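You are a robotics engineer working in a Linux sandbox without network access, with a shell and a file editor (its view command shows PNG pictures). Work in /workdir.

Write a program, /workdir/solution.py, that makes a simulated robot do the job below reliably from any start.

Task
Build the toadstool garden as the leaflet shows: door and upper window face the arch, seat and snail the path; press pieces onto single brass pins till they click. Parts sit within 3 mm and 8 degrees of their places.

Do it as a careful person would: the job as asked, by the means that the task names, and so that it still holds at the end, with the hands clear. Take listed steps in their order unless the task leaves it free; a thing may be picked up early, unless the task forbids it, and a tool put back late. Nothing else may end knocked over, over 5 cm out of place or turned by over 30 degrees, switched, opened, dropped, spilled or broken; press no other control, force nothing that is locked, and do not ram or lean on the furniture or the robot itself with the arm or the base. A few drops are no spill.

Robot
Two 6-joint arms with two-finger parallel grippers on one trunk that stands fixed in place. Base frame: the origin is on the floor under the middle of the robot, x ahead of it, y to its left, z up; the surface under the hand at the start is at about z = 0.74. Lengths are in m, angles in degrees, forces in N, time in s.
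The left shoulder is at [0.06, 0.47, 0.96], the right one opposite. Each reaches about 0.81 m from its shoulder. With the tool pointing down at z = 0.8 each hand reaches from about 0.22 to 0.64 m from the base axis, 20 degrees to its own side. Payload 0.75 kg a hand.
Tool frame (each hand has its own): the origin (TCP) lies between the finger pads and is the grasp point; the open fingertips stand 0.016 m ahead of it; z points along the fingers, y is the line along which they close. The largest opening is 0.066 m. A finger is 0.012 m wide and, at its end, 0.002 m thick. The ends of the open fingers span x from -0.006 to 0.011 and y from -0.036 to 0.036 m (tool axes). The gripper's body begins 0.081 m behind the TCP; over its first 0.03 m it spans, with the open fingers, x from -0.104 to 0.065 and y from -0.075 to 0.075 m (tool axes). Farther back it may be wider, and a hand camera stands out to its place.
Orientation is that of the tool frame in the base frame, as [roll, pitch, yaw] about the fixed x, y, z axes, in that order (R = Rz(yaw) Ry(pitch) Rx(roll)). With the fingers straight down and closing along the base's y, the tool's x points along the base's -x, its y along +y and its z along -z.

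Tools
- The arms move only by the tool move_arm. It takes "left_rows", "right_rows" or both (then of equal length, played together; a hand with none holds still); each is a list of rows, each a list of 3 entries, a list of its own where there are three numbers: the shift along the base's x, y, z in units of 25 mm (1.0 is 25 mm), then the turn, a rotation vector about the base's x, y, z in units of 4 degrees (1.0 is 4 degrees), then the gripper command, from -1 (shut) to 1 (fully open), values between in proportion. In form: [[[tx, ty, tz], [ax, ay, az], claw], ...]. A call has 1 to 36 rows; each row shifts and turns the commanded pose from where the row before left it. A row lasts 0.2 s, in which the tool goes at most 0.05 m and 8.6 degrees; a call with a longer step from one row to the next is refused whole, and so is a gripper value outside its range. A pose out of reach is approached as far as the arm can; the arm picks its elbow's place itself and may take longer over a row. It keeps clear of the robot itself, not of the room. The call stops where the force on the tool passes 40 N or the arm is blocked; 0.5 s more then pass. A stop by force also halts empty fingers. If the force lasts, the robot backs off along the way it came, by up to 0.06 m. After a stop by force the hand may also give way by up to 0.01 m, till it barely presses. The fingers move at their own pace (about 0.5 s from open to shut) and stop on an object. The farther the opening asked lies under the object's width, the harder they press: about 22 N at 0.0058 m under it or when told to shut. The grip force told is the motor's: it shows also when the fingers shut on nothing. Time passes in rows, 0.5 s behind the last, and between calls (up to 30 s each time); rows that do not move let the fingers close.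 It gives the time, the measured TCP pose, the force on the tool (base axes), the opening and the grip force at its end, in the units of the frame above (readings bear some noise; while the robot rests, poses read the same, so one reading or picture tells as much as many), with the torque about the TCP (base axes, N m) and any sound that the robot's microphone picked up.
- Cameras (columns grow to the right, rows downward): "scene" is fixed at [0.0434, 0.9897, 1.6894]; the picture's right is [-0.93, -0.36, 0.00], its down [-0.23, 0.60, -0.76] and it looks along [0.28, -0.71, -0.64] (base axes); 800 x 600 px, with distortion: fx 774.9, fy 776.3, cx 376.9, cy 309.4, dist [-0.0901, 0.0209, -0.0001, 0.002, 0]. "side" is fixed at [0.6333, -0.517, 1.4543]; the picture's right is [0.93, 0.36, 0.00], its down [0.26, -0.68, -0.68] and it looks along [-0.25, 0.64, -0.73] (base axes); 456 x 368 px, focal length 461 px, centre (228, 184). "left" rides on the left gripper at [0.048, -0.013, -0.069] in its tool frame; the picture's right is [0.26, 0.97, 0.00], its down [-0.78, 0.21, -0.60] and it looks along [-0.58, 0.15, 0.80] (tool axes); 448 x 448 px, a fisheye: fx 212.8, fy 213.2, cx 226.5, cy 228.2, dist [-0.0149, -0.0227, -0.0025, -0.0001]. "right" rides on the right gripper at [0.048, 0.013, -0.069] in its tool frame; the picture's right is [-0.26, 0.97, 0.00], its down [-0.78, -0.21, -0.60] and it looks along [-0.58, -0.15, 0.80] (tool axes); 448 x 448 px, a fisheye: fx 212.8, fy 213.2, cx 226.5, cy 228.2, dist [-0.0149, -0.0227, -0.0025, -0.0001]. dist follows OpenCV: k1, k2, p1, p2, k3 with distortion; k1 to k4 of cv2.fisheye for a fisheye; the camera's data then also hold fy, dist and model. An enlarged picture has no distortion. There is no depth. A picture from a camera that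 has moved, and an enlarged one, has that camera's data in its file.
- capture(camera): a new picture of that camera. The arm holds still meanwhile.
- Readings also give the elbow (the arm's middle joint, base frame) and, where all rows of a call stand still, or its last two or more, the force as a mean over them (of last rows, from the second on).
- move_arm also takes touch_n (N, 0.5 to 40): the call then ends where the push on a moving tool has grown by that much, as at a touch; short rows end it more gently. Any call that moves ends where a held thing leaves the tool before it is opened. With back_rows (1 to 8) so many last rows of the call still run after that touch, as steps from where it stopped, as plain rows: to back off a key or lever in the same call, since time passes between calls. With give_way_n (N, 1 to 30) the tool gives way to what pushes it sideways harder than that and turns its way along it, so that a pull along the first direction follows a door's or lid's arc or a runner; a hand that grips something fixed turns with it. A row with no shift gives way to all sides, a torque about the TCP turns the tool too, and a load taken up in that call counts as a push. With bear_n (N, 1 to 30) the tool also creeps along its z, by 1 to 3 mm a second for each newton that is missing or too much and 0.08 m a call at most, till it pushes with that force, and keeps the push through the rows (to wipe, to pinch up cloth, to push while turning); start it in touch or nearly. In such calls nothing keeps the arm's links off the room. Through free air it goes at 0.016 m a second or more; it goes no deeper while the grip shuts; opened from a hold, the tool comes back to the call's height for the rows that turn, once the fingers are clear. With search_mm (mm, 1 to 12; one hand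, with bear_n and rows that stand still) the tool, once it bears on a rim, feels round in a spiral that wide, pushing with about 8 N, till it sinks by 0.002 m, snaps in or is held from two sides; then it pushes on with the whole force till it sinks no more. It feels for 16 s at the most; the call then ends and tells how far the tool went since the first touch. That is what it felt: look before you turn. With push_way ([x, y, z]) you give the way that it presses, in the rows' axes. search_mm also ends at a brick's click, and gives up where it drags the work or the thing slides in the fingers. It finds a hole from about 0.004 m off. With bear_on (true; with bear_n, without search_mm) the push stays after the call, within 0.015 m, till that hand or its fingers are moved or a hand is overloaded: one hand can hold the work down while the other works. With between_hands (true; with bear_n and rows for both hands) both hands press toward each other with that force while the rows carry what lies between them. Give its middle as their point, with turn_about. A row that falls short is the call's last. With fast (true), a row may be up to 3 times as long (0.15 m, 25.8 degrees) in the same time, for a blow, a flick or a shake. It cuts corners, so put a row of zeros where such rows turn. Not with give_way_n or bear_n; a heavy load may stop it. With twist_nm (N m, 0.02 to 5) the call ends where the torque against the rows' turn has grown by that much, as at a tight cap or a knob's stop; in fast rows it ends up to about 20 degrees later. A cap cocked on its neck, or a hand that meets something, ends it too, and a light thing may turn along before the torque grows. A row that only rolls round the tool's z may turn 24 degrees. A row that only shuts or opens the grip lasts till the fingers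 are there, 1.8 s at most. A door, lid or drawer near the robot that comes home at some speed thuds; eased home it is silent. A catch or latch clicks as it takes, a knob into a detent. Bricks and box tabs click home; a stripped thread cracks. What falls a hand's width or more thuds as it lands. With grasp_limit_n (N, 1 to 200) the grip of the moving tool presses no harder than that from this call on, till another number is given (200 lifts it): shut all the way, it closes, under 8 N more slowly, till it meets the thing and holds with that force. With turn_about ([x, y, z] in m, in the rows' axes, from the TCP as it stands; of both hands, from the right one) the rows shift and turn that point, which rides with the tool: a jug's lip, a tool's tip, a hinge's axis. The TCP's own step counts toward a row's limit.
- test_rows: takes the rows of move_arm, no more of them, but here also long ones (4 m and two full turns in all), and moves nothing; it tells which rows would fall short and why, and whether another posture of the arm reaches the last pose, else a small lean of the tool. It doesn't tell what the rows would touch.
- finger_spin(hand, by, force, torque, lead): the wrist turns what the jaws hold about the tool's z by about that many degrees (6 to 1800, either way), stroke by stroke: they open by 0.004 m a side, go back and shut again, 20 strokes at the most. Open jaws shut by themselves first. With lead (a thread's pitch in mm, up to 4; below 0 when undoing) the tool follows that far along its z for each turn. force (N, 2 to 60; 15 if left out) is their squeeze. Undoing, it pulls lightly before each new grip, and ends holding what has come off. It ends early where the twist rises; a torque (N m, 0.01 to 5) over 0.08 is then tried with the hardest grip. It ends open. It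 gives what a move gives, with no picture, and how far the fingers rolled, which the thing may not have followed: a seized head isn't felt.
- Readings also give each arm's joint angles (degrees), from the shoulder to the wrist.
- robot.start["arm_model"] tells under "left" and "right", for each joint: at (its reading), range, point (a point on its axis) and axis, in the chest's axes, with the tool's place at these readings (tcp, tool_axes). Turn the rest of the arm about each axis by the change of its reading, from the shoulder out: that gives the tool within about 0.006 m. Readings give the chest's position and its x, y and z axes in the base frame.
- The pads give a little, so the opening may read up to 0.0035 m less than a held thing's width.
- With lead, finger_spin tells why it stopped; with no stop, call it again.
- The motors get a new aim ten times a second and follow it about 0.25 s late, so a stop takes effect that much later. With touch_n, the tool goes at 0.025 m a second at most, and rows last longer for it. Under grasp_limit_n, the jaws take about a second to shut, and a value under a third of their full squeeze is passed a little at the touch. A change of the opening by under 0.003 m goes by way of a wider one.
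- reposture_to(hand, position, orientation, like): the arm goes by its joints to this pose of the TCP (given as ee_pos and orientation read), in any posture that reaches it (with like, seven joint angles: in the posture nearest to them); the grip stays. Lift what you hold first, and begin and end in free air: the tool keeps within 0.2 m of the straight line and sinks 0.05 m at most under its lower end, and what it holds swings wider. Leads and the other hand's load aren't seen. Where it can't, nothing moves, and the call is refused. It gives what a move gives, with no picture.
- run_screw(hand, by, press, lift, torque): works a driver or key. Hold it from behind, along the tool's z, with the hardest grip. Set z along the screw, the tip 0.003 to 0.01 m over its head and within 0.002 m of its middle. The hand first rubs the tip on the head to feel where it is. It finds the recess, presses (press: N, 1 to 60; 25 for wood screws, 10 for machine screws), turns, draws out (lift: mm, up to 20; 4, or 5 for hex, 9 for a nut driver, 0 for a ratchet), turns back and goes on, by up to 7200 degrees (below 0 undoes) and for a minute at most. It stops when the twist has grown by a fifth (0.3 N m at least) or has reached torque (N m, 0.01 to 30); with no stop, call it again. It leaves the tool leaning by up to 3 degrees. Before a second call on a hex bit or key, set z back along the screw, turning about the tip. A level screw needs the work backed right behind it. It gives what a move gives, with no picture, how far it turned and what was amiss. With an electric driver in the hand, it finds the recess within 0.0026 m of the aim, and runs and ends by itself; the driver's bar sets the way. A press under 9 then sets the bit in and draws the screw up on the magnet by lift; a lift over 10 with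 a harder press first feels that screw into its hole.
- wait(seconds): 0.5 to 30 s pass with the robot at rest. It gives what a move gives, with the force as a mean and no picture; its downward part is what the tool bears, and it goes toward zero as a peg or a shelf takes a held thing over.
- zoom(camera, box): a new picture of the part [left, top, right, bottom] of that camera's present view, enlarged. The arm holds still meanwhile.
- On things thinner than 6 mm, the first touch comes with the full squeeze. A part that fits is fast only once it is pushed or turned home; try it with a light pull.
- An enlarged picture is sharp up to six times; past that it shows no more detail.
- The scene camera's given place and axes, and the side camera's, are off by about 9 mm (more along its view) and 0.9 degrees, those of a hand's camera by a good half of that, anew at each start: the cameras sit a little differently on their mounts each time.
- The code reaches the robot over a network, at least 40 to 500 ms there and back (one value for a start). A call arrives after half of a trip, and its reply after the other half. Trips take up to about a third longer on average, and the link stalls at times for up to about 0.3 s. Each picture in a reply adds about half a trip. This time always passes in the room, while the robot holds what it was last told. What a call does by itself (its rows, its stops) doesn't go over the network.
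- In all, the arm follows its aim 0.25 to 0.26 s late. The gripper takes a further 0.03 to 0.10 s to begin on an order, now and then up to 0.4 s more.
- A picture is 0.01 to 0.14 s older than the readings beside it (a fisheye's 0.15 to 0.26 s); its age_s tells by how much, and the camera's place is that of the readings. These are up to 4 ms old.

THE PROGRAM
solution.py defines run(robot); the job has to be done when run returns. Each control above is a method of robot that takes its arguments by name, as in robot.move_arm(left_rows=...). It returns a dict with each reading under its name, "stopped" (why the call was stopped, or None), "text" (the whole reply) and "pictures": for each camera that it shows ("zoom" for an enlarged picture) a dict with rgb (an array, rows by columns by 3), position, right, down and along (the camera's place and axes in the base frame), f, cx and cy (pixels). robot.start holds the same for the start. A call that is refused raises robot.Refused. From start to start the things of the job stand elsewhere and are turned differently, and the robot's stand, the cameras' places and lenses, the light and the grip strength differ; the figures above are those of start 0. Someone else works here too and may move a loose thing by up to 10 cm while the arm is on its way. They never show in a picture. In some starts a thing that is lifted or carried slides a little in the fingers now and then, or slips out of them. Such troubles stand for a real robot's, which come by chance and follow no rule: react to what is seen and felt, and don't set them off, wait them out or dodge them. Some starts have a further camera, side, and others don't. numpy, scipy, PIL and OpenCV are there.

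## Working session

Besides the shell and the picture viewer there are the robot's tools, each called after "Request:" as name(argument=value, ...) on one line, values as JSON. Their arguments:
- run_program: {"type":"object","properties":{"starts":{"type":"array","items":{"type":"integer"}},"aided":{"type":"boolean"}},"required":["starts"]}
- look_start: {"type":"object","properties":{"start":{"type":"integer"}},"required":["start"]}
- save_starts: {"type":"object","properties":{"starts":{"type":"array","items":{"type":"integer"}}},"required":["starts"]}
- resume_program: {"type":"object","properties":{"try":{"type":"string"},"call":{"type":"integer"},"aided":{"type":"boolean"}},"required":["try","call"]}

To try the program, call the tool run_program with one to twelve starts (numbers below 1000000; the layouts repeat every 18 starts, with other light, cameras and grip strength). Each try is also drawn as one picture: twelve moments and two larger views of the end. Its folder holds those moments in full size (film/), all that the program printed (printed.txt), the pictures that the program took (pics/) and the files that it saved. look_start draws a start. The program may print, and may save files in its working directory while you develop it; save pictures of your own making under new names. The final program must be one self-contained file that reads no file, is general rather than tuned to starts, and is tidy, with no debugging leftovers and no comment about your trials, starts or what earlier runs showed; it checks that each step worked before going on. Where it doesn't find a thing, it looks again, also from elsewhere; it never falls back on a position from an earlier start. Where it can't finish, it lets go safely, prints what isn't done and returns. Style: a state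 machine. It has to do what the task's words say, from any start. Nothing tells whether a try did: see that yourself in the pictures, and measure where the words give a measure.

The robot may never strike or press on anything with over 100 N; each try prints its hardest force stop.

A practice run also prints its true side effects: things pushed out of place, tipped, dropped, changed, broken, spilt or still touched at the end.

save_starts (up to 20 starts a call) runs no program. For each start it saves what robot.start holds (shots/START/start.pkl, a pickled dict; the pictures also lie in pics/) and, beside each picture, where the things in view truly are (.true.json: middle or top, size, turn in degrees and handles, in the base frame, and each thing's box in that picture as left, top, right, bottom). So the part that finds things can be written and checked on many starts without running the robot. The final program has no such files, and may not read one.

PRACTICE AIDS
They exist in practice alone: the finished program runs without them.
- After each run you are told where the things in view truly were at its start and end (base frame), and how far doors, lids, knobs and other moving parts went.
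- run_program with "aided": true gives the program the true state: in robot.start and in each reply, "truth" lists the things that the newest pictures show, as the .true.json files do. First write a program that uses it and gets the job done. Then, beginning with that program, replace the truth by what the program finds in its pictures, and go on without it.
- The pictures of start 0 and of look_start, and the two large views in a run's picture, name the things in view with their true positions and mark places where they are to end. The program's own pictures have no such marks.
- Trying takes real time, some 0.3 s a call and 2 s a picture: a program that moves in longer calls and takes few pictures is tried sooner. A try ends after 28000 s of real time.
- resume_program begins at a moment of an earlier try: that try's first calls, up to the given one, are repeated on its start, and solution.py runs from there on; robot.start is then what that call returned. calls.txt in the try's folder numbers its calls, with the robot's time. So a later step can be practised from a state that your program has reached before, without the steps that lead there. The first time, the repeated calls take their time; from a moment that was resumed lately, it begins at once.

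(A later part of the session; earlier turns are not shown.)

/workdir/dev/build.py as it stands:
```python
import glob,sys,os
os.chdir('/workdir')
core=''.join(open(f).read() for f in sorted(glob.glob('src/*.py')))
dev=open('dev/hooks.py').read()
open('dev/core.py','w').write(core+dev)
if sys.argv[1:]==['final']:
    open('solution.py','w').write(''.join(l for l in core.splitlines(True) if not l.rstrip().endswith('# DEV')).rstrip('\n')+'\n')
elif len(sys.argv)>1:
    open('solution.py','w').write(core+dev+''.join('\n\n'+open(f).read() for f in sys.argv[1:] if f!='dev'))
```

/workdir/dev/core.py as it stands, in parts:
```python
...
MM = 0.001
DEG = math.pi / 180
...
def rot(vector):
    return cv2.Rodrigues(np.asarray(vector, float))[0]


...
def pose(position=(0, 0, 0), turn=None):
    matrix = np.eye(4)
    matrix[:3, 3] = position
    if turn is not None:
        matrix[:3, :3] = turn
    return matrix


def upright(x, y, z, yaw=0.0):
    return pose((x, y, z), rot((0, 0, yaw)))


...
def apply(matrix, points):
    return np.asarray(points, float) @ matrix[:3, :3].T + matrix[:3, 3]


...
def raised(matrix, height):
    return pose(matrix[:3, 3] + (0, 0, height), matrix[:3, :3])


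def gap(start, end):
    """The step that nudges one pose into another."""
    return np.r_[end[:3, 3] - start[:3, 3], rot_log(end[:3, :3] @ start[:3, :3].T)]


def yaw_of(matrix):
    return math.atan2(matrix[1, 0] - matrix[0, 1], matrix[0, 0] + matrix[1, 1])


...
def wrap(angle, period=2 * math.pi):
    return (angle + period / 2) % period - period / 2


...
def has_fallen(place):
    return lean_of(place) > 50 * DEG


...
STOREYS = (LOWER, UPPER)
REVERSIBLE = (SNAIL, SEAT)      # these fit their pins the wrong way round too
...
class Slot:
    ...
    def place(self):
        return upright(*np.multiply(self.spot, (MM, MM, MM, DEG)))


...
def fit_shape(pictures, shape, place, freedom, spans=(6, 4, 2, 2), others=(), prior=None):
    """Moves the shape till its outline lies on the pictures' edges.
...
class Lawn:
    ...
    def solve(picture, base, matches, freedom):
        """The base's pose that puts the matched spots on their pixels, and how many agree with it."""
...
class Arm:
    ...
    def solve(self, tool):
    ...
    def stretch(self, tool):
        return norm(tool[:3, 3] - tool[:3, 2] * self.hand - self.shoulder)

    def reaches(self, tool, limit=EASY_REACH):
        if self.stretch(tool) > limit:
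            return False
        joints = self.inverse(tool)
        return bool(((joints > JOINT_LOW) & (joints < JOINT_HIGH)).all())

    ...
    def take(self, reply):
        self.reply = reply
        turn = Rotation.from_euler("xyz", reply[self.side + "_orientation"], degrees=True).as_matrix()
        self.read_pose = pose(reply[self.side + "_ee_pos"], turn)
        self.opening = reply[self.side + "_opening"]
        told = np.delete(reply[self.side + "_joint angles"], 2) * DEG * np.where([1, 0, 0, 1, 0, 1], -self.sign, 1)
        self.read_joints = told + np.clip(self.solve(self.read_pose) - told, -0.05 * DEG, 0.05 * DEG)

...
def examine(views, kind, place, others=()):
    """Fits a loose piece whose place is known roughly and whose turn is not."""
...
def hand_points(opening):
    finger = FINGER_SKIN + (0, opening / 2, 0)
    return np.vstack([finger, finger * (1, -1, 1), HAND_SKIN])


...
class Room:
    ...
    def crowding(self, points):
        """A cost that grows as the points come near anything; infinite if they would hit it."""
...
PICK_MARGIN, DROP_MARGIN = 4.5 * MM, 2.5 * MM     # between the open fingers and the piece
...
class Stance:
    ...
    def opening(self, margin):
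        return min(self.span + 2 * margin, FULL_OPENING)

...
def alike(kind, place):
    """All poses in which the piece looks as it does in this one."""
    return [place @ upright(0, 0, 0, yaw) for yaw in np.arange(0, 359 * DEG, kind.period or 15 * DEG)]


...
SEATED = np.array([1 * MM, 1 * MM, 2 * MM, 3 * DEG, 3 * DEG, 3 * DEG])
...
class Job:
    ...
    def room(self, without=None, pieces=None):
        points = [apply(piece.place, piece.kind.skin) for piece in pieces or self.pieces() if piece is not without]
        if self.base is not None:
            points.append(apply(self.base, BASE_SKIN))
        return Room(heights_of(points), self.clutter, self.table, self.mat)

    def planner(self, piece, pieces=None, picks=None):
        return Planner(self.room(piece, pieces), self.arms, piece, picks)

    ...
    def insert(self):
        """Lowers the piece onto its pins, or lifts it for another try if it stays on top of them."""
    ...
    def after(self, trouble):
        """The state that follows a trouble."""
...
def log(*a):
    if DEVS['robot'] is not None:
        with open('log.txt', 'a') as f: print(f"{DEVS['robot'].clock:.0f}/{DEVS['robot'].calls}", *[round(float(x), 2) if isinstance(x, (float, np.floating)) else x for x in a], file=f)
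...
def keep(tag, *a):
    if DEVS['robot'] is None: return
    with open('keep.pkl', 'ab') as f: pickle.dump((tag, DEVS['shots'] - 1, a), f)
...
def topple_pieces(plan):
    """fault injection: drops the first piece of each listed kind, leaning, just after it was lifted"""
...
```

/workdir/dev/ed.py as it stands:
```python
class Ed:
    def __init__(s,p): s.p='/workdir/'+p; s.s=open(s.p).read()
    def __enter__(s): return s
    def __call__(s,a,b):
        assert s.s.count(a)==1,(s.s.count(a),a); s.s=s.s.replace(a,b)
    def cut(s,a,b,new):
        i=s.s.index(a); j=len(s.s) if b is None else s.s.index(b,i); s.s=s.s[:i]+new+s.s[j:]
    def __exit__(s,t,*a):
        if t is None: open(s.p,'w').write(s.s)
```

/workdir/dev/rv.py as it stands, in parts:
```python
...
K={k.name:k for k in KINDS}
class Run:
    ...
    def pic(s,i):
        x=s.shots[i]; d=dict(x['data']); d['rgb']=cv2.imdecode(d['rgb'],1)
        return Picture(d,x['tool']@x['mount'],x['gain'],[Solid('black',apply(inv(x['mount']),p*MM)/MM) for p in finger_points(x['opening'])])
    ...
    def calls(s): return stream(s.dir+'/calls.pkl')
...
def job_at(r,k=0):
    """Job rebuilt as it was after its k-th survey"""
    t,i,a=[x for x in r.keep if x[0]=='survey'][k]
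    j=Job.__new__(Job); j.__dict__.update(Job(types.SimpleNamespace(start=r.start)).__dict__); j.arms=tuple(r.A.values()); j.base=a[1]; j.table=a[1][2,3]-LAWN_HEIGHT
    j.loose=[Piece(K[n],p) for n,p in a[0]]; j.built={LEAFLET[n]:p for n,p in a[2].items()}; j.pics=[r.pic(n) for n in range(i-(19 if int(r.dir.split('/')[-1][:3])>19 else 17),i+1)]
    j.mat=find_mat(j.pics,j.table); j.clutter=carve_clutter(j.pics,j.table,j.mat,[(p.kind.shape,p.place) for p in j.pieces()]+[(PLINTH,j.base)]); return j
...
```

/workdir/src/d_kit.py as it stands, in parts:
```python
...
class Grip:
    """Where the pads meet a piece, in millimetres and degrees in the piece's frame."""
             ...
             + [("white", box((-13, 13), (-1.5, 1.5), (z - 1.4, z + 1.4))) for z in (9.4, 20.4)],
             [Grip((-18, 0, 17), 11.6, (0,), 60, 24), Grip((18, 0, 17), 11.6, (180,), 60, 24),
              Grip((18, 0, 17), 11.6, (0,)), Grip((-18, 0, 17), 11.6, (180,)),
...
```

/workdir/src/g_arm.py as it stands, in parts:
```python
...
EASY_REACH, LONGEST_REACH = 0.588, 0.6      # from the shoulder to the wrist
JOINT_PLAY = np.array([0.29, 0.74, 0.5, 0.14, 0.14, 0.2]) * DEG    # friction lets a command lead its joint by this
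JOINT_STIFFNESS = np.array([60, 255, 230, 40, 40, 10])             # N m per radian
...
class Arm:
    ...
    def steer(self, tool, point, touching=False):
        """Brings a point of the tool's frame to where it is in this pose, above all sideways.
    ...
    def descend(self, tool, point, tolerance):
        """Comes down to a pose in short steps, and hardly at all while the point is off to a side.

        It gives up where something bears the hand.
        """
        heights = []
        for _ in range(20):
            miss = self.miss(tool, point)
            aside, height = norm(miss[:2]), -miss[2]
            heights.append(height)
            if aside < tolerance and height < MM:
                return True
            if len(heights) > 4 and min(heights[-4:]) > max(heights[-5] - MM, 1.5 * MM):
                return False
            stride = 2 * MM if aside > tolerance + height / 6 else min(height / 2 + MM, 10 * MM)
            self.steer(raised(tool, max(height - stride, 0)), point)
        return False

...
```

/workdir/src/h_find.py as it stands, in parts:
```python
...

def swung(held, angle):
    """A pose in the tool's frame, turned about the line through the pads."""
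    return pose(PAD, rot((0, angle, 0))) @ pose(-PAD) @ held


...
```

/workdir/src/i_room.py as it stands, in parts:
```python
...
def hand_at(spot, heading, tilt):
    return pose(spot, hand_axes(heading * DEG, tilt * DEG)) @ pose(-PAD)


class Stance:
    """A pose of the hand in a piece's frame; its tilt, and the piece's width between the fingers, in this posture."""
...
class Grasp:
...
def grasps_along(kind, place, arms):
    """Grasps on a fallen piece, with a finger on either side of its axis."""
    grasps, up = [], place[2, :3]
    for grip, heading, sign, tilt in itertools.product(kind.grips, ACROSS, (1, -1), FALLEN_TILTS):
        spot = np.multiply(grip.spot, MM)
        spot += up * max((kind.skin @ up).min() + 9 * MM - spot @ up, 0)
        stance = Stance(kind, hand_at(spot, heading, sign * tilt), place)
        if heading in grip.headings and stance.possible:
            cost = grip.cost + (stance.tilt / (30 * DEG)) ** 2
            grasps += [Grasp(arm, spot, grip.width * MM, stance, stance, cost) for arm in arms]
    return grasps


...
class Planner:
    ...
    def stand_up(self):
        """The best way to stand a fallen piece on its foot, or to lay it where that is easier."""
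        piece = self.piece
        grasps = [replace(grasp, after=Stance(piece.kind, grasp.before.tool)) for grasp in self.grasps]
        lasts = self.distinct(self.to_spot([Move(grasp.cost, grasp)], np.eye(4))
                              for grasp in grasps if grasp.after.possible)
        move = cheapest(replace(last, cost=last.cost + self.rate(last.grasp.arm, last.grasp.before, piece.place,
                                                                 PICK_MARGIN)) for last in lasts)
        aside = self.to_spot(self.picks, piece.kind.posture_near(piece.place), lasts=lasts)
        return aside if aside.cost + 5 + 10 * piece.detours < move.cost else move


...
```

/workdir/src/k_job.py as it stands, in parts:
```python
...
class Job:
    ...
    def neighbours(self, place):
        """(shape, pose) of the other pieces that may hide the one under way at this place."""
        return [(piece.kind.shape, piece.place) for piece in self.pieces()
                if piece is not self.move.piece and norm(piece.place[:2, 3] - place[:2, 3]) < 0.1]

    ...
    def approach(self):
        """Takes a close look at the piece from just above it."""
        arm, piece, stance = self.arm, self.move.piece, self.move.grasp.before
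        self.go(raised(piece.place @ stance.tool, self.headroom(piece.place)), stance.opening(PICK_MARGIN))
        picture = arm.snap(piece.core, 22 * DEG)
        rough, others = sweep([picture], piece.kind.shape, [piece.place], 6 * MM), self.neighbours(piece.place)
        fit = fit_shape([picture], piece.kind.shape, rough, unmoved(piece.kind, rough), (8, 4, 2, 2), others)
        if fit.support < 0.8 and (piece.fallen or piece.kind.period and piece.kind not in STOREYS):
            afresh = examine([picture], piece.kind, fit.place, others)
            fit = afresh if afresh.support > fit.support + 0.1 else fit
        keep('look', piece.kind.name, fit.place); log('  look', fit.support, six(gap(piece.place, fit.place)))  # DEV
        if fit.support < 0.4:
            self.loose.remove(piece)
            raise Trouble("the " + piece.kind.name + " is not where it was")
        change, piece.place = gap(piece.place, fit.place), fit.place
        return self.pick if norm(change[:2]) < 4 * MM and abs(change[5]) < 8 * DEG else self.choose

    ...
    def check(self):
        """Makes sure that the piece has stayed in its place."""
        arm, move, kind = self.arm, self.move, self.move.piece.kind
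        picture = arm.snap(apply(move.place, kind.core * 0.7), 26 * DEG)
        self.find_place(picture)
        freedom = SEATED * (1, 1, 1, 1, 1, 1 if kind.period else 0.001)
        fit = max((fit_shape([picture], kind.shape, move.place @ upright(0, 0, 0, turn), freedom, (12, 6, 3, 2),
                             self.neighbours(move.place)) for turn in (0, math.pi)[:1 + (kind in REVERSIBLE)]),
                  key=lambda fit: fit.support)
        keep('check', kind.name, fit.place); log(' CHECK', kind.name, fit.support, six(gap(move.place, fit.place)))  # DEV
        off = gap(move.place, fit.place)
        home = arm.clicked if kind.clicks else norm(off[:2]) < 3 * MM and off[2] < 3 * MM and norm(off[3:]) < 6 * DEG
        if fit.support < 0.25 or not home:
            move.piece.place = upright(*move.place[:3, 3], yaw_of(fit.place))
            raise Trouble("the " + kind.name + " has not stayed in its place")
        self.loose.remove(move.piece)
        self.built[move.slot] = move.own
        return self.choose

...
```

View /workdir/dev/v.png

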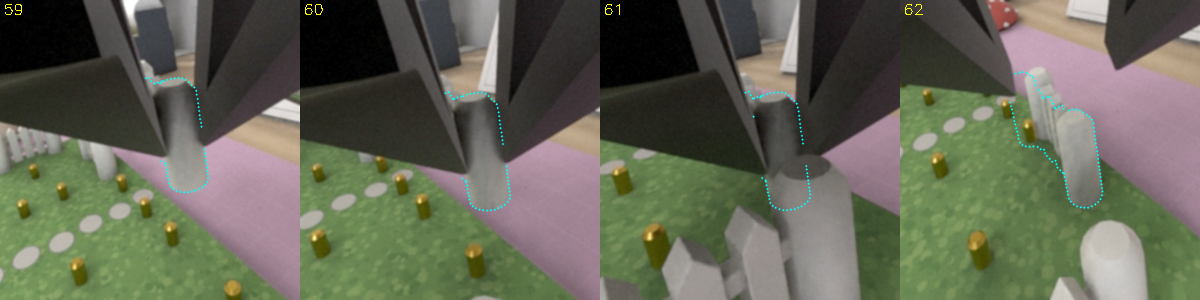

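```bash
cd /workdir/dev; cat > skew.py <<'E'
from rv import *
rows=[]
for d in sorted(glob.glob('/workdir/runs/0[12][0-9]_start*')):
    n=int(d.split('/')[-1][:3]); st=int(d.split('start')[1])
    if n<18: continue
    try: r=Run(n,st)
    except Exception: continue
    Z=[c[2] for c in r.calls() if c[0]=='zoom']
    for (t,i,a),(t2,i2,a2) in zip([k for k in r.keep if k[0] in('look','held')],[k for k in r.keep if k[0] in('look','held')][1:]):
        if t=='look' and t2=='held' and a[0] in sys.argv[1:] and a[0]==a2[0]:
            def skew(i,yaw):
                T=r.shots[i]['tool']; h=math.atan2(-T[0,1],T[1,1]); return wrap(yaw-h,math.pi)/DEG
            tr=[x for x in Z[i2].get('truth') or [] if a[0] in x['name']]
            if not tr: continue
            x=min(tr,key=lambda x:norm(np.array(x['centre'])[:2]-a2[1][:2,3]))
            if norm(np.array(x['centre'])[:2]-a2[1][:2,3])>0.02: continue
            T=r.shots[i]['tool']
            rows.append((round(skew(i,yaw_of(a[1]))),round(skew(i2,x['yaw']*DEG)),round(skew(i2,yaw_of(a2[1]))),round(math.atan2(-T[2,0],-T[2,2])/DEG),r.shots[i]['side'][0],n,st))
rows=[x for x in rows if 8<abs(x[0])<75]
for x in sorted(rows,key=lambda x:abs(x[0])):
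    if abs(x[0])>20 or abs(x[1]-x[2])>2: print(*x,end=' | ')
print(len(rows))
E
python skew.py fence; python skew.py arch; python skew.py snail; python skew.py seat
```

```text
12 10 13 30 r 23 69 | 24 18 18 40 r 18 41 | -24 -18 -21 46 l 18 42 | -24 -18 -24 46 l 22 60 | 36 13 23 40 r 24 76 | -36 -17 -20 40 l 24 78 | 46
0
22 -3 -3 46 r 18 40 | 29 2 2 52 r 24 73 | 36 0 0 49 r 22 55 | 37 1 1 52 r 18 37 | 9
-25 3 2 40 r 23 65 | 4
```

```bash
cd /workdir; for s in 75 78 73; do echo == $s; grep -E "INJECT|TROUBLE|found|ITEM.*aside|survey" runs/024_start$s/log.txt | sed -E "s/survey ([0-9]+) .*(\('[a-z ]+', [-0-9]+, [-0-9]+, [-0-9]+, 'LYING', [0-9]+\)).*/survey \1 \2/; s/(survey [0-9]+) \[.*/\1/" | cut -c1-140 | awk '!seen[substr($0,index($0," "))]++' | head -32; done
```

```text
== 75
188/88 survey 19
216/99 INJECT drop fence 0
231/104 TROUBLE the fence has slipped out
308/146    found fence 0.51 180 [304.  -88.3 757.1] 0.0
308/146    found fence 0.86 209 [313.5 -84.8 746.1] 90.17
308/146 survey 19 ('fenc', 298, -90, 109, 'LYING', 90)
515/311 ITEM fence aside [ 540. -175.] from [298.3 -89.9] right [-0.   3.1 17. ] tilt 58.0 cost 11.51
643/402 INJECT drop seat 0
681/410 TROUBLE the seat has slipped out
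760/453 survey 13
862/524 INJECT drop well 0.03
877/529 TROUBLE the well has slipped out
951/571    found well 0.83 176 [ 632.2 -182.9  754.1] 91.98
951/571 survey 11 ('well', 622, -165, 29, 'LYING', 92)
1072/659 TROUBLE no way was found to fetch the well
1154/701 survey 8 ('well', 622, -165, 29, 'LYING', 92)
== 78
165/88 survey 19
412/299 INJECT drop snail 0
426/304 TROUBLE the snail has slipped out
497/347    found snail 0.54 473 [369.1  56.9 745.6] 87.82
497/347    found snail 0.69 473 [366.1  61.5 745.9] 88.67
497/347 survey 14 ('snai', 388, 61, -91, 'LYING', 89)
596/426 ITEM snail aside [ 340. -170.] from [388.1  61.1] left [-4.   2.4 22.1] tilt 58.0 cost 10.35
721/523 INJECT drop orange toadstool 0.02
734/528 TROUBLE the orange toadstool has slipped out
804/571    found orange toadstool 0.73 228 [627.5 -36.7 754.4] 76.0
804/571 survey 10 ('oran', 629, -62, -177, 'LYING', 76)
814/572 ITEM purple toadstool aside [340. -40.] from [ 665.6 -200.5] right [ 0.  0. 24.] tilt 30.0 cost 3.06
890/634 ITEM yellow toadstool aside [340. -40.] from [ 615.2 -164. ] right [ 0.  0. 24.] tilt 20.0 cost 1.0
951/685 TROUBLE no way was found to fetch the orange toadstool
1023/728 survey 8 ('oran', 629, -62, -177, 'LYING', 76)
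== 73
198/88 survey 19
336/180 ITEM fence aside [320.  35.] from [ 490.6 -188.5] right [18.  0. 17.] tilt 10.0 cost 2.01
469/268 ITEM snail aside [ 360. -170.] from [626.9  -7.7] right [ 3.  0. 26.] tilt 49.0 cost 28.83
487/280 TROUBLE the fingers missed the snail
574/323 survey 14
579/324 ITEM snail aside [ 360. -170.] from [626.9  -6.5] right [ 3.  0. 22.] tilt 52.0 cost 27.72
670/378 ITEM seat aside [335.  60.] from [636.6 -63.8] right [ 0.  3. 16.] tilt 40.0 cost 6.16
758/429 ITEM lamp aside [315.  35.] from [ 433.9 -201.3] right [ 0.   0.  14.5] tilt 10.0 cost 1.33
775/442 INJECT drop lamp 0
787/447 TROUBLE the lamp has slipped out
874/490    found lamp 0.86 230 [ 383.1 -198.7  747.9] 90.09
874/490 survey 12 ('lamp', 439, -207, -98, 'LYING', 90)
885/491 ITEM lamp aside [495.8 -97.4] from [ 438.5 -206.8] right [ 0.   0.  14.5] tilt 0.09 cost 3.43
900/501 TROUBLE the fingers missed the lamp
981/543    found lamp 0.96 305 [ 403.9 -201.7  747.6] 90.68
981/543 survey 12 ('lamp', 459, -210, -98, 'LYING', 91)
993/544 ITEM lamp aside [495.8 -97.4] from [ 459.3 -209.6] right [ 0.   0.  14.5] tilt 0.68 cost 3.46
1091/596    found lamp 0.92 303 [ 415.1 -204.2  747.1] 90.77
1091/596 survey 12 ('lamp', 471, -212, -98, 'LYING', 91)
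1102/597 ITEM lamp aside [495.8 -97.4] from [ 470.6 -211.8] right [ 0.   0.  14.5] tilt 0.77 cost 3.47
1140/621 ITEM lamp aside [495.8 -97.4] from [ 466.7 -121.4] right [ 0.   0.  14.5] tilt -1.0 cost 3.8
1175/641 ITEM lamp aside [ 565. -145.] from [495.8 -98.1] right [ 0.   0.  14.5] tilt 58.0 cost 2.13
1501/860 INJECT drop tree 0
1516/865 TROUBLE the tree has slipped out
1602/908 survey 5
1756/979 TROUBLE no way was found to fetch the tree
1842/1021 survey 4
```

```bash
cd /workdir; python - <<'E'
import sys; sys.path.insert(0,'dev')
from ed import Ed
with Ed('src/i_room.py') as e:
    e("""        stance = Stance(kind, hand_at(spot, heading, sign * tilt), place)
        if heading in grip.headings and stance.possible:
            cost = grip.cost + (stance.tilt / (30 * DEG)) ** 2
            grasps += [Grasp(arm, spot, grip.width * MM, stance, stance, cost) for arm in arms]
""","""        after = Stance(kind, hand_at(spot, heading, sign * tilt), place)
        for skew in range(-40, 41, 20) if heading in grip.headings and after.possible else ():
            before = Stance(kind, pose(spot, rot(up * skew * DEG)) @ pose(-spot) @ after.tool, place)
            cost = grip.cost + (after.tilt / (30 * DEG)) ** 2 + (skew / 8) ** 2
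            grasps += [Grasp(arm, spot, grip.width * MM, before, after, cost) for arm in arms]
""")
    e("""        grasps = [replace(grasp, after=Stance(piece.kind, grasp.before.tool)) for grasp in self.grasps]
""","""        grasps = [replace(grasp, after=Stance(piece.kind, grasp.after.tool))
                  for grasp in self.grasps if np.allclose(grasp.before.tool, grasp.after.tool)]
""")
with Ed('src/d_kit.py') as e:
    e("(0,), 60, 24), Grip((18, 0, 17), 11.6, (180,), 60, 24)","(0,), 60, 16), Grip((18, 0, 17), 11.6, (180,), 60, 16)")
E
python dev/build.py dev; cd dev; cat > /tmp/d.py <<'E'
import sys; sys.path.insert(0,'/workdir/dev')
from rv import *
for s in (75,78):
  r=Run(24,s); j=job_at(r,-1); p=[p for p in j.loose if p.fallen][0]; t=time.time()
  for _ in range(3):
        m=j.planner(p).stand_up()
        if m.cost==math.inf: print('inf'); break
        print(p.kind.name,f"{m.cost:.0f}/{m.grasp.before.tilt/DEG:.0f}>{m.grasp.after.tilt/DEG:.0f}",m.grasp.cost,m.grasp.before.span,time.time()-t); p.place=m.place; p.detours+=1
        if not p.fallen: break
E
python /tmp/d.py
```

```text
well 30/-34>-34 26.282843557122465 0.04029481208587022 3.9968044757843018
well 2/-32>58 1.1377777777777773 0.03044125780876692 7.250283479690552
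inf
```

```bash
cd /workdir/dev; cat > /tmp/e.py <<'E'
import sys; sys.path.insert(0,'/workdir/dev')
from rv import *
r=Run(24,78); j=job_at(r,-1); p=[p for p in j.loose if p.fallen][0]
P=j.planner(p); print(len(P.grasps),len(P.picks)); out=[]
for g in P.grasps:
    T=p.place@g.before.tool
    if g.arm.reaches(T,.6): pts=apply(T,hand_points(g.before.opening(PICK_MARGIN))); out.append((g.arm.side,round(g.before.tilt/DEG),round(g.cost),round((pts[:,2].min()-j.table)/MM,1),P.room.crowding(pts),round(g.arm.stretch(raised(T,.03)),3)))
print(out[:12]); print(sorted((round(g.arm.stretch(p.place@g.before.tool),3),round(g.before.tilt/DEG),round(g.cost)) for g in P.grasps)[:6])
E
python /tmp/e.py
```

```text
500 0
[('right', 54, 28, np.float64(6.2), inf, np.float64(0.557)), ('right', 54, 36, np.float64(7.1), inf, np.float64(0.558))]
[(np.float64(0.56), 54, 28), (np.float64(0.562), 54, 36), (np.float64(0.592), 54, 9), (np.float64(0.593), 54, 17), (np.float64(0.599), -34, 26), (np.float64(0.601), -34, 34)]
```

```bash
cd /workdir; sed -i 's/^FALLEN_TILTS = .*/FALLEN_TILTS = (*range(30, 60, 4), 70, 90, 110, *range(118, 150, 4))     # from a fallen piece'"'"'s own axis/' src/i_room.py; python dev/build.py dev; cd dev; python /tmp/d.py; python /tmp/e.py | cut -c1-600
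```

```text
well 30/-34>-34 26.282843557122465 0.04029481208587022 3.686291217803955
well 2/-32>58 1.1377777777777773 0.03044125780876692 6.682338237762451
orange toadstool 31/42>42 26.960090190494366 0.04422653141215567 4.762234449386597
orange toadstool 1/-19>58 0.4011111111111108 0.027618138501739806 8.986318826675415
580 10
[('right', -42, 27, np.float64(6.0), np.float64(4.0), np.float64(0.577)), ('right', -46, 27, np.float64(2.6), np.float64(4.0), np.float64(0.568)), ('right', 42, 27, np.float64(6.0), np.float64(1.0), np.float64(0.583)), ('right', 46, 27, np.float64(6.0), np.float64(2.25), np.float64(0.573)), ('right', 50, 28, np.float64(6.1), np.float64(4.0), np.float64(0.564)), ('right', 54, 28, np.float64(6.2), inf, np.float64(0.557)), ('right', 58, 29, np.float64(4.1), inf, np.float64(0.55)), ('right', -42, 35, np.float64(7.0), np.float64(2.25), np.float64(0.579)), ('right', -46, 35, np.float64(3.5), np.floa
[(np.float64(0.554), 58, 29), (np.float64(0.556), 58, 37), (np.float64(0.56), 54, 28), (np.float64(0.562), 54, 36), (np.float64(0.567), 50, 28), (np.float64(0.569), 50, 36)]
```

```bash
cd /workdir/dev; cat > chk.py <<'E'
from rv import *
import collections
S=collections.defaultdict(list)
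for d in sorted(glob.glob('/workdir/runs/02[0-9]_start*')):
    n=int(d.split('/')[-1][:3]); st=int(d.split('start')[1])
    if n<22: continue
    r=Run(n,st); done=[]
    for t,i,a in r.keep:
        if t=='check':
            k=K[a[0]]
            if k.period and k not in STOREYS:
                p=r.pic(i); others=[o for o in done if 0.012<norm(o[1][:2,3]-a[1][:2,3])<0.1]
                f=fit_shape([p],k.shape,a[1],SEATED,(3,2),others); g=examine([p],k,f.place,others); S[k.name].append(round(f.support,2))
                if g.support>f.support+0.04 or f.support<0.7: print(n,st,i,k.name,round(f.support,2),round(g.support,2),(gap(f.place,g.place)/[MM,MM,MM,DEG,DEG,DEG]).round(1))
            done.append((k.shape,a[1]))
for k,v in S.items(): print(k,np.percentile(v,[0,5,25,50]).round(2),len(v))
E
time python chk.py
```

```text
22 62 74 snail 0.63 0.66 [ 0.1 -0.  -0.  -0.   0.   0.5]
22 63 73 snail 0.67 0.68 [-0.   0.  -0.  -0.   0.   0.1]
23 74 73 snail 0.68 0.72 [-0.  -0.1 -0.   0.   0.  -0.2]
24 76 62 fence 0.54 0.86 [  3.5  -0.4  -0.8  -0.    0.  168.1]
fence [0.54 0.94 0.96 0.98] 95
arch [0.72 0.74 0.8  0.83] 24
snail [0.63 0.67 0.71 0.75] 23
seat [0.87 0.9  0.95 0.97] 23
real	0m17.225s
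user	0m17.449s
sys	0m0.291s
```

```bash
cd /workdir; python - <<'E'
import sys; sys.path.insert(0,'dev')
from ed import Ed
with Ed('src/h_find.py') as e:
    e('''def swung(held, angle):''','''def reconsider(picture, kind, fit, others):
    """The fit, or a clearly better one with the piece turned another way."""
    if fit.support > 0.8 or not has_fallen(fit.place) and (kind in STOREYS or not kind.period):
        return fit
    afresh = examine([picture], kind, fit.place, others)
    return afresh if afresh.support > fit.support + 0.1 else fit


def swung(held, angle):''')
with Ed('src/k_job.py') as e:
    e.cut("        if fit.support < 0.8 and (piece.fallen","        keep('look'","        fit = reconsider(picture, piece.kind, fit, others)\n")
    e.cut("        freedom = SEATED * (1","        keep('check'","""        freedom, others = SEATED * (1, 1, 1, 1, 1, 1 if kind.period else 0.001), self.neighbours(move.place)
        fit = max((fit_shape([picture], kind.shape, move.place @ upright(0, 0, 0, turn), freedom, (12, 6, 3, 2), others)
                   for turn in (0, math.pi)[:1 + (kind in REVERSIBLE)]), key=lambda fit: fit.support)
        fit = reconsider(picture, kind, fit, others)
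""")
    e("""        off = gap(move.place, fit.place)
        home""","""        off = min((gap(place, fit.place) for place in alike(kind, move.place)), key=norm)
        home""")
    e("move.piece.place = upright(*move.place[:3, 3], yaw_of(fit.place))","move.piece.place = upright(*fit.place[:2, 3], move.place[2, 3], yaw_of(fit.place))")
E
sed -n '/def check/,/return self.choose/p' src/k_job.py | cut -c1-130; cat dev/ed.py | head -20
```

```text
    def check(self):
        """Makes sure that the piece has stayed in its place."""
        arm, move, kind = self.arm, self.move, self.move.piece.kind
        picture = arm.snap(apply(move.place, kind.core * 0.7), 26 * DEG)
        self.find_place(picture)
        freedom, others = SEATED * (1, 1, 1, 1, 1, 1 if kind.period else 0.001), self.neighbours(move.place)
        fit = max((fit_shape([picture], kind.shape, move.place @ upright(0, 0, 0, turn), freedom, (12, 6, 3, 2), others)
                   for turn in (0, math.pi)[:1 + (kind in REVERSIBLE)]), key=lambda fit: fit.support)
        fit = reconsider(picture, kind, fit, others)
        keep('check', kind.name, fit.place); log(' CHECK', kind.name, fit.support, six(gap(move.place, fit.place)))  # DEV
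        off = min((gap(place, fit.place) for place in alike(kind, move.place)), key=norm)
        home = arm.clicked if kind.clicks else norm(off[:2]) < 3 * MM and off[2] < 3 * MM and norm(off[3:]) < 6 * DEG
        if fit.support < 0.25 or not home:
            move.piece.place = upright(*fit.place[:2, 3], move.place[2, 3], yaw_of(fit.place))
            raise Trouble("the " + kind.name + " has not stayed in its place")
        self.loose.remove(move.piece)
        self.built[move.slot] = move.own
        return self.choose
class Ed:
    def __init__(s,p): s.p='/workdir/'+p; s.s=open(s.p).read()
    def __enter__(s): return s
    def __call__(s,a,b):
        assert s.s.count(a)==1,(s.s.count(a),a); s.s=s.s.replace(a,b)
    def cut(s,a,b,new):
        i=s.s.index(a); j=len(s.s) if b is None else s.s.index(b,i); s.s=s.s[:i]+new+s.s[j:]
    def __exit__(s,t,*a):
        if t is None: open(s.p,'w').write(s.s)
```

```bash
cd /workdir; grep -v "shot" runs/024_start76/log.txt | awk '/ITEM snail/{c++} c==1' | head -14 | cut -c1-150;  grep -E "ITEM snail|snail" runs/024_start76/log.txt | grep -v survey | cut -c1-130; echo; grep -v "shot\|steer" runs/024_start73/log.txt | awk '/ITEM snail/{c++} c==1' | head -5 | cut -c1-150
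```

```text
653/410 ITEM snail aside [335.  -5.] from [652.7 -76.3] right [ 3.  0. 22.] tilt 46.0 cost 10.56
659/413   look 0.65 [ 1.   1.   0.3  0.   0.  -6.5]
660/414     steer [  1.8  -1.5 -10. ] [  5.5  -7.4 -10.2] -> [-2.8  4.   0.7] [-0.3  0.4 -7.1]
661/415     steer [ -2.8   4.  -10. ] [ -9.3   6.8 -17.4] -> [ 2.7 -2.9  2.1] [-0.7  1.  -6.8]
662/416     steer [ 2.7 -2.9 -2. ] [ 8.9 -6.4  3.8] -> [-0.7  1.3 -0.4] [-0.4  0.7 -7.4]
663/417     steer [-0.7  1.3 -6.8] [-3.6  6.9 -6.4] -> [ 0.1 -1.7 -0.7] [-0.2  0.5 -7. ]
664/418     steer [ 0.1 -1.7 -3.7] [ 3.5 -6.6 -3.5] -> [-1.   0.2 -1.4] [-0.4  0.6 -7.1]
665/419     steer [-1.   0.2 -2.5] [-2.9  6.7  6.6] -> [ 0.7 -1.  -1.4] [-0.   0.1 -6.9]
666/420     steer [ 0.7 -1.  -1.9] [ 3.3 -7.3 -8.9] -> [-1.4  0.4  0.1] [-0.4  0.3 -7.1]
666/421     steer [-1.4  0.4  0.1] [-1.5  8.3 12.5] -> [-2.8 -2.1 -7.1] [ 0.   0.2 -6.9]
667/422     steer [-2.8 -2.1 -2. ] [-2.9 -1.4  3.9] -> [ 2.5 -0.6  7.5] [ 0.2 -0.8 -6.7]
668/423     steer [ 2.5 -0.6  2.5] [  3.1  -7.4 -10.2] -> [2.1 1.8 5.2] [-0.2 -0.2 -7.2]
669/424     steer [2.1 1.8 5.2] [-0.8  8.2  5.1] -> [-2.  -1.2 -6.5] [-0.1  0.3 -6.9]
670/425     steer [-2.  -1.2 -2. ] [0.6 0.5 9.4] -> [-0.3 -1.5 -1.7] [ 0.2 -0.3 -7. ]
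471/306    found snail 0.58 295 [652.7 -76.3 762. ] 0.0
653/410 ITEM snail aside [335.  -5.] from [652.7 -76.3] right [ 3.  0. 22.] tilt 46.0 cost 10.56
677/433 TROUBLE the hand does not get down to the snail
760/477 ITEM snail aside [335.  -5.] from [653.6 -75.3] right [ 3.  0. 22.] tilt 52.0 cost 7.01
776/490 TROUBLE the hand does not get down to the snail
853/533 ITEM snail aside [335.  -5.] from [654. -75.] right [ 3.  0. 22.] tilt 55.0 cost 7.24
871/548 TROUBLE the hand does not get down to the snail
951/591 ITEM snail aside [335.  -5.] from [654.1 -74.7] right [ 3.  0. 22.] tilt 55.0 cost 7.23
986/611 ITEM snail (100, 17, 0, 0) from [335.1  -4.3] left [ 3.  0. 22.] tilt 10.0 cost 0.18
1000/622 INJECT drop snail 0
1012/627 TROUBLE the snail has slipped out
1085/670    found snail 0.74 315 [300.7  -8.4 746.2] 89.44
1224/769 ITEM snail aside [ 345.9 -186.8] from [308.8 -28.8] right [-4.  -2.4 22. ] tilt 0.56 cost 17.97
1252/791 ITEM snail aside [ 570. -120.] from [ 345.8 -187.8] right [-4.  -2.4 22.1] tilt 58.0 cost 9.64
1283/815 ITEM snail aside [325. -10.] from [ 570.  -119.9] right [ 3.  0. 22.] tilt 20.0 cost 1.28
1317/836 ITEM snail (100, 17, 0, 0) from [325.4  -8.9] left [ 3.  0. 22.] tilt 10.0 cost 0.27
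1348/865  SEATED snail 0 [ 0.1 -0.   0.5  0.1 -0.1 -0.2] False
1351/868  CHECK snail 0.75 [ 0.4 -0.3  0.3 -0.1 -0.1  0. ]

469/268 ITEM snail aside [ 360. -170.] from [626.9  -7.7] right [ 3.  0. 26.] tilt 49.0 cost 28.83
475/271   look 0.76 [-0.1  1.2  0.5  0.  -0.   1.1]
484/278   down [-0.7 -0.2 -1.2 -0.2 -0.1 -1.3]
486/279   shut 15.2 11.8 [-0.9 -0.1 -2.   0.2  0.  -1.6]
487/280 TROUBLE the fingers missed the snail
```

```bash
cd /workdir; grep -v "shot" runs/024_start76/log.txt | awk '/ITEM snail/{c++} c==2||c==3||c==4' | grep -E "steer|TROUBLE|down|shut" | head -40 | cut -c1-110 | sed 's/     steer//; s/  */ /g'; grep -c "does not get down" runs/02[234]_*/log.txt | grep -v ":0"
```

```text
768/481 [ 1.5 -4.1 -10. ] [ 0.9 -10.4 -17.3] -> [-3. 5.3 -0.4] [-0.4 1.2 -0.7]
769/482 [-3. 5.3 -2. ] [-5.1 9.8 3.3] -> [ 3.8 -1.7 5.7] [-0.1 0.7 -0.7]
770/483 [ 3.8 -1.7 -10. ] [ 7.9 -6.1 -12.6] -> [-0.8 2.7 0.6] [-0.1 0.6 -0.7]
770/484 [-0.8 2.7 -2. ] [-3.3 7.7 -1.8] -> [-0.2 -0.5 0.4] [-0.3 0.7 -0.6]
772/485 [-0.2 -0.5 -4.3] [-0.1 -0.1 -4.1] -> [-0.7 -0.9 -2.3] [-0.4 0.7 -0.3]
772/486 [-0.7 -0.9 -3.3] [-3.1 -0.9 -3.6] -> [2.1 0.3 4.8] [-0.4 0.6 -0.2]
773/487 [2.1 0.3 3.5] [3.2 1.6 6. ] -> [-0.6 -1. -4.7] [-0.3 0.8 -0.4]
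774/488 [-0.6 -1. -3.3] [ 3. -6.6 -4.3] -> [-1.2 -0. -2.5] [-0.5 0.9 -0.6]
775/489 [-1.2 -0. -2.9] [-0.6 0.4 -3.3] -> [-1.8 0.3 -2.2] [-0.7 1.1 -0.6]
776/490 [-1.8 0.3 -2. ] [-1.4 6.5 11.8] -> [-1.3 0.8 -1.6] [-0.1 0.3 -0.3]
776/490 TROUBLE the hand does not get down to the snail
861/537 [ 1.4 -1.6 -10. ] [ 3.6 -5.7 -10.2] -> [-1. 2.7 -0.1] [-0. 0.5 -0.5]
862/538 [ -1. 2.7 -10. ] [-3.7 7.7 -9.9] -> [ 0.9 -2.8 0.4] [-0.1 0.4 -0.3]
863/539 [ 0.9 -2.8 -8.9] [ 3.8 -7.5 -9.1] -> [-0.1 0. -0.6] [-0.2 0.6 -0.5]
864/540 [-0.1 0. -4.7] [-1.1 2.5 -4.6] -> [-1.5 1. -0. ] [-0.2 0.6 -0.4]
864/541 [-1.5 1. -2. ] [-0.7 3.9 7.7] -> [-2.9 -0.6 -5.3] [ 0. 0.5 -0.2]
865/542 [-2.9 -0.6 -2. ] [-2.2 -2.4 1.5] -> [1.2 0. 5.4] [ 0.1 -0.1 -0.3]
866/543 [1.2 0. 1.4] [-1.2 1.4 -4.2] -> [1.6 0.5 2.7] [ 0.1 -0. -0.2]
867/544 [1.6 0.5 2.7] [1.9 1.3 2.6] -> [ 2.5 -0.3 3.4] [ 0.4 -0.1 -0.3]
868/545 [ 2.5 -0.3 3.4] [ 3.8 -5.9 -4.5] -> [-0.2 -0.5 -2.8] [-0.1 0.4 -0.6]
869/546 [-0.2 -0.5 -2.4] [-1.8 3.2 -2.2] -> [-2.8 -0.2 -3.2] [-0.1 0.8 -0.5]
870/547 [-2.8 -0.2 -2. ] [ 3.9 -2.9 10.3] -> [-0.6 -0.1 -0.4] [ 0.2 0.1 -0.8]
871/548 [-0.6 -0.1 -2. ] [-2.4 6.3 4.7] -> [-0.2 -1.2 -2.6] [ 0.5 -0.4 -0.4]
871/548 TROUBLE the hand does not get down to the snail
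959/595 [ 1. -4.2 -10. ] [ 3.3 -8.6 -11.4] -> [-3.8 2.4 -6.9] [-0.6 1.2 -0.9]
960/596 [ -3.8 2.4 -10. ] [ -7.7 6.8 -11.8] -> [ 0.9 -1.3 2.2] [-0.6 1.1 -0.5]
961/597 [ 0.9 -1.3 -9.9] [ 7.2 -5. -4.3] -> [-1.5 2.1 -2.3] [-0.2 0.8 -1. ]
962/598 [-1.5 2.1 -6.1] [ -7.9 5.5 -12.7] -> [ 0.3 -1.1 -0.8] [-0.7 1.3 -0.5]
963/599 [ 0.3 -1.1 -3.4] [ 7. -4.9 3.2] -> [-0.2 -0.5 0.5] [-0.3 0.8 -0.9]
963/599 down [ 0.2 0.5 0.8 0.3 -0.8 0.9]
964/600 shut 10.9 11.8 [ 2. -0.1 2. 0.5 -0.9 0.5]
973/605 [-2.2 0.9 -6.7] [-10.6 -0.2 -11.5] -> [1. 0.6 1.8] [-0.7 0.7 0.2]
974/606 [ 1. 0.6 -2.4] [5.1 2.8 1.2] -> [ 0.3 -0.5 0.3] [-0.5 0.5 0.1]
975/607 [ 0.4 -0.3 -2.9] [ 3.6 -2.2 -3.1] -> [-0.4 -0.8 -0.9] [-0.7 0.3 -0.2]
runs/023_start66/log.txt:1
runs/024_start76/log.txt:3
```

```bash
cd /workdir/dev; cat > play.py <<'E'
from rv import *
for d in sorted(glob.glob('/workdir/runs/02[34]_start*')):
    n=int(d.split('/')[-1][:3]); st=int(d.split('start')[1]); r=Run(n,st); line=f'{st}'
    for side,A in r.A.items():
        A=copy.copy(A); prev=None; L=[[] for _ in range(6)]; q0=None
        for name,kw,rep in r.calls():
            if side+'_ee_pos' not in rep or name=='zoom': continue
            P0=A.read_pose; q0=A.read_joints; A.take(rep); rows=kw.get(side+'_rows')
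            if not rows or len(rows)!=1 or np.any(rows[0][1]) or not np.any(rows[0][0]): prev=None; continue
            ch=A.solve(pose(np.array(rows[0][0])*.025)@P0)-A.solve(P0); mv=A.read_joints-q0
            if prev is not None:
                for k in range(6):
                    if mv[k]*prev[k]<0 and min(abs(mv[k]),abs(prev[k]))>0.08*DEG and mv[k]*ch[k]>0: L[k].append((ch[k]-mv[k])*np.sign(mv[k])/2/DEG)
            prev=mv
        line+=f' {side[0]} '+' '.join(f'{np.median(x):.2f}({len(x)})' if len(x)>3 else '-' for x in L[:5])
    print(line)
E
python play.py
```

```text
64 l - - - - - r - - 0.43(12) 0.05(6) 0.11(14)
65 l 0.26(24) - 0.50(47) 0.08(15) 0.14(64) r 0.27(9) - 0.49(25) 0.11(20) 0.12(29)
66 l - 0.63(4) 0.44(27) 0.11(11) 0.11(35) r 0.24(46) - 0.42(66) 0.11(37) 0.13(79)
67 l - - 0.42(11) 0.19(9) 0.12(5) r 0.25(30) 0.11(5) 0.48(38) 0.09(23) 0.10(63)
68 l 0.33(6) - 0.42(20) 0.16(15) 0.14(21) r 0.26(19) 0.13(6) 0.50(29) 0.10(22) 0.08(46)
69 l 0.27(9) - 0.45(36) 0.08(11) 0.16(30) r 0.30(7) 0.58(5) 0.46(44) 0.15(23) 0.12(48)
70 l 0.28(16) - 0.47(29) 0.14(22) 0.15(33) r 0.25(20) 0.15(8) 0.42(43) 0.13(18) 0.12(41)
72 l 0.25(29) 0.18(6) 0.40(56) 0.12(14) 0.16(57) r 0.32(6) - 0.44(15) 0.08(12) 0.09(20)
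74 l 0.27(30) - 0.54(32) 0.11(25) 0.13(47) r 0.28(11) - 0.49(17) 0.17(7) 0.12(28)
71 l 0.24(28) - 0.51(27) 0.11(22) 0.16(26) r 0.28(20) - 0.43(39) 0.08(32) 0.12(50)
73 l - - 0.41(27) 0.11(10) 0.13(29) r 0.37(4) - 0.46(36) 0.13(21) 0.12(47)
75 l - - - - - r 0.27(19) 0.15(6) 0.53(27) 0.14(16) 0.13(33)
76 l 0.28(15) - 0.46(47) 0.12(25) 0.12(43) r 0.23(64) 0.11(5) 0.42(62) 0.10(49) 0.13(69)
77 l - - - 0.08(9) 0.10(8) r 0.30(9) - 0.45(66) 0.13(26) 0.10(72)
78 l 0.29(11) - 0.49(20) 0.15(14) 0.16(25) r 0.29(5) - 0.52(28) 0.13(16) 0.11(41)
```

```bash
cd /workdir/dev; cat > conv.py <<'E'
import glob,re,sys,numpy as np
for d in sorted(glob.glob(f'/workdir/runs/0{sys.argv[1]}_start*')):
    n=0; side=None; R={'left':[],'right':[]}; D={'left':[],'right':[]}; retry=0
    for l in open(d+'/log.txt'):
        if 'ITEM' in l: side='left' if ' left ' in l else 'right'
        if ' steer ' in l: n+=1; continue
        m=re.search(r' (over|down) \[(.*?)\]',l)
        if m:
            v=np.array(m.group(2).split(),float); (R if m.group(1)=='over' else D)[side].append((n,np.hypot(*v[:2])))
        retry+='RETRY' in l
        n=0
    print(d.split('start')[1],'retry',retry,*[f"{s[0]}: n={len(R[s])} over {np.mean(R[s],0).round(2)} down {np.mean(D[s],0).round(1)}" for s in R if R[s]])
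E
python conv.py "2[34]"
```

```text
64 retry 0 r: n=4 over [8.75 0.39] down [6.4 0.7]
65 retry 3 l: n=18 over [8.28 0.33] down [6.3 0.7] r: n=4 over [13.75  0.77] down [6.6 0.7]
66 retry 1 l: n=5 over [9.6  0.28] down [7.7 0.8] r: n=15 over [8.27 0.32] down [6.3 0.6]
67 retry 0 l: n=2 over [8.   0.36] down [7.7 0.6] r: n=17 over [5.47 0.36] down [5.8 0.7]
68 retry 1 l: n=4 over [9.75 0.33] down [6.5 0.7] r: n=16 over [5.69 0.3 ] down [5.9 0.6]
69 retry 1 l: n=10 over [6.   0.33] down [6.6 0.6] r: n=10 over [6.7  0.42] down [6.7 0.7]
70 retry 0 l: n=9 over [5.   0.31] down [6.7 0.6] r: n=10 over [7.4  0.31] down [5.9 0.7]
72 retry 0 l: n=16 over [5.88 0.28] down [6.6 0.7] r: n=3 over [10.67  0.52] down [5.8 0.8]
74 retry 1 l: n=15 over [7.   0.54] down [6.4 0.7] r: n=5 over [8.  0.2] down [6.5 0.7]
71 retry 0 l: n=13 over [6.38 0.47] down [5.9 0.6] r: n=6 over [13.83  0.32] down [6.8 0.5]
73 retry 0 l: n=8 over [5.   0.36] down [6.3 0.8] r: n=6 over [6.17 0.34] down [6.1 0.7]
75 retry 1 l: n=1 over [3.   0.32] down [8.  0.8] r: n=11 over [7.36 0.42] down [5.4 0.4]
76 retry 2 l: n=16 over [7.06 0.29] down [6.9 0.6] r: n=5 over [7.6  0.28] down [5.6 0.8]
77 retry 0 l: n=2 over [4.   0.37] down [6.  0.8] r: n=17 over [8.41 0.32] down [6.1 0.6]
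78 retry 0 l: n=5 over [6.6  0.34] down [7.4 0.6] r: n=6 over [10.67  0.27] down [6.1 0.7]
```

```bash
cd /workdir; python - <<'E'
import sys; sys.path.insert(0,'dev')
from ed import Ed
with Ed('src/g_arm.py') as e:
    e.cut("        heights = []\n        for _ in range(20):","            self.steer(raised(tool, max(height - stride","""        history = []
        for step in range(20):
            miss = self.miss(tool, point)
            aside, height, allowed = norm(miss[:2]), -miss[2], tolerance * max(1, step / 6)
            if aside < allowed and height < MM:
                return True
            history = history[-4:] + [(height, self.aim[2, 3])]
            sunk, urged = np.subtract(history[0], history[-1])
            if step > 3 and height > 1.5 * MM and sunk < MM and urged > 6 * MM:
                return False
            stride = 2 * MM if aside > allowed + height / 6 else min(height / 2 + MM, 10 * MM)
""")
    e("np.array([0.29, 0.74, 0.5, 0.14, 0.14, 0.2]) * DEG    #","np.array([0.26, 0.7, 0.46, 0.13, 0.13, 0.2]) * DEG     #")
E
cat > dev/x_drop.py <<'E'
topple_pieces({75: ['well', 'upper storey'], 78: ['orange toadstool', 'tree', 'small cap', 'roof']})
E
python dev/build.py dev dev/x_drop.py
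```

```text
(no output)
```

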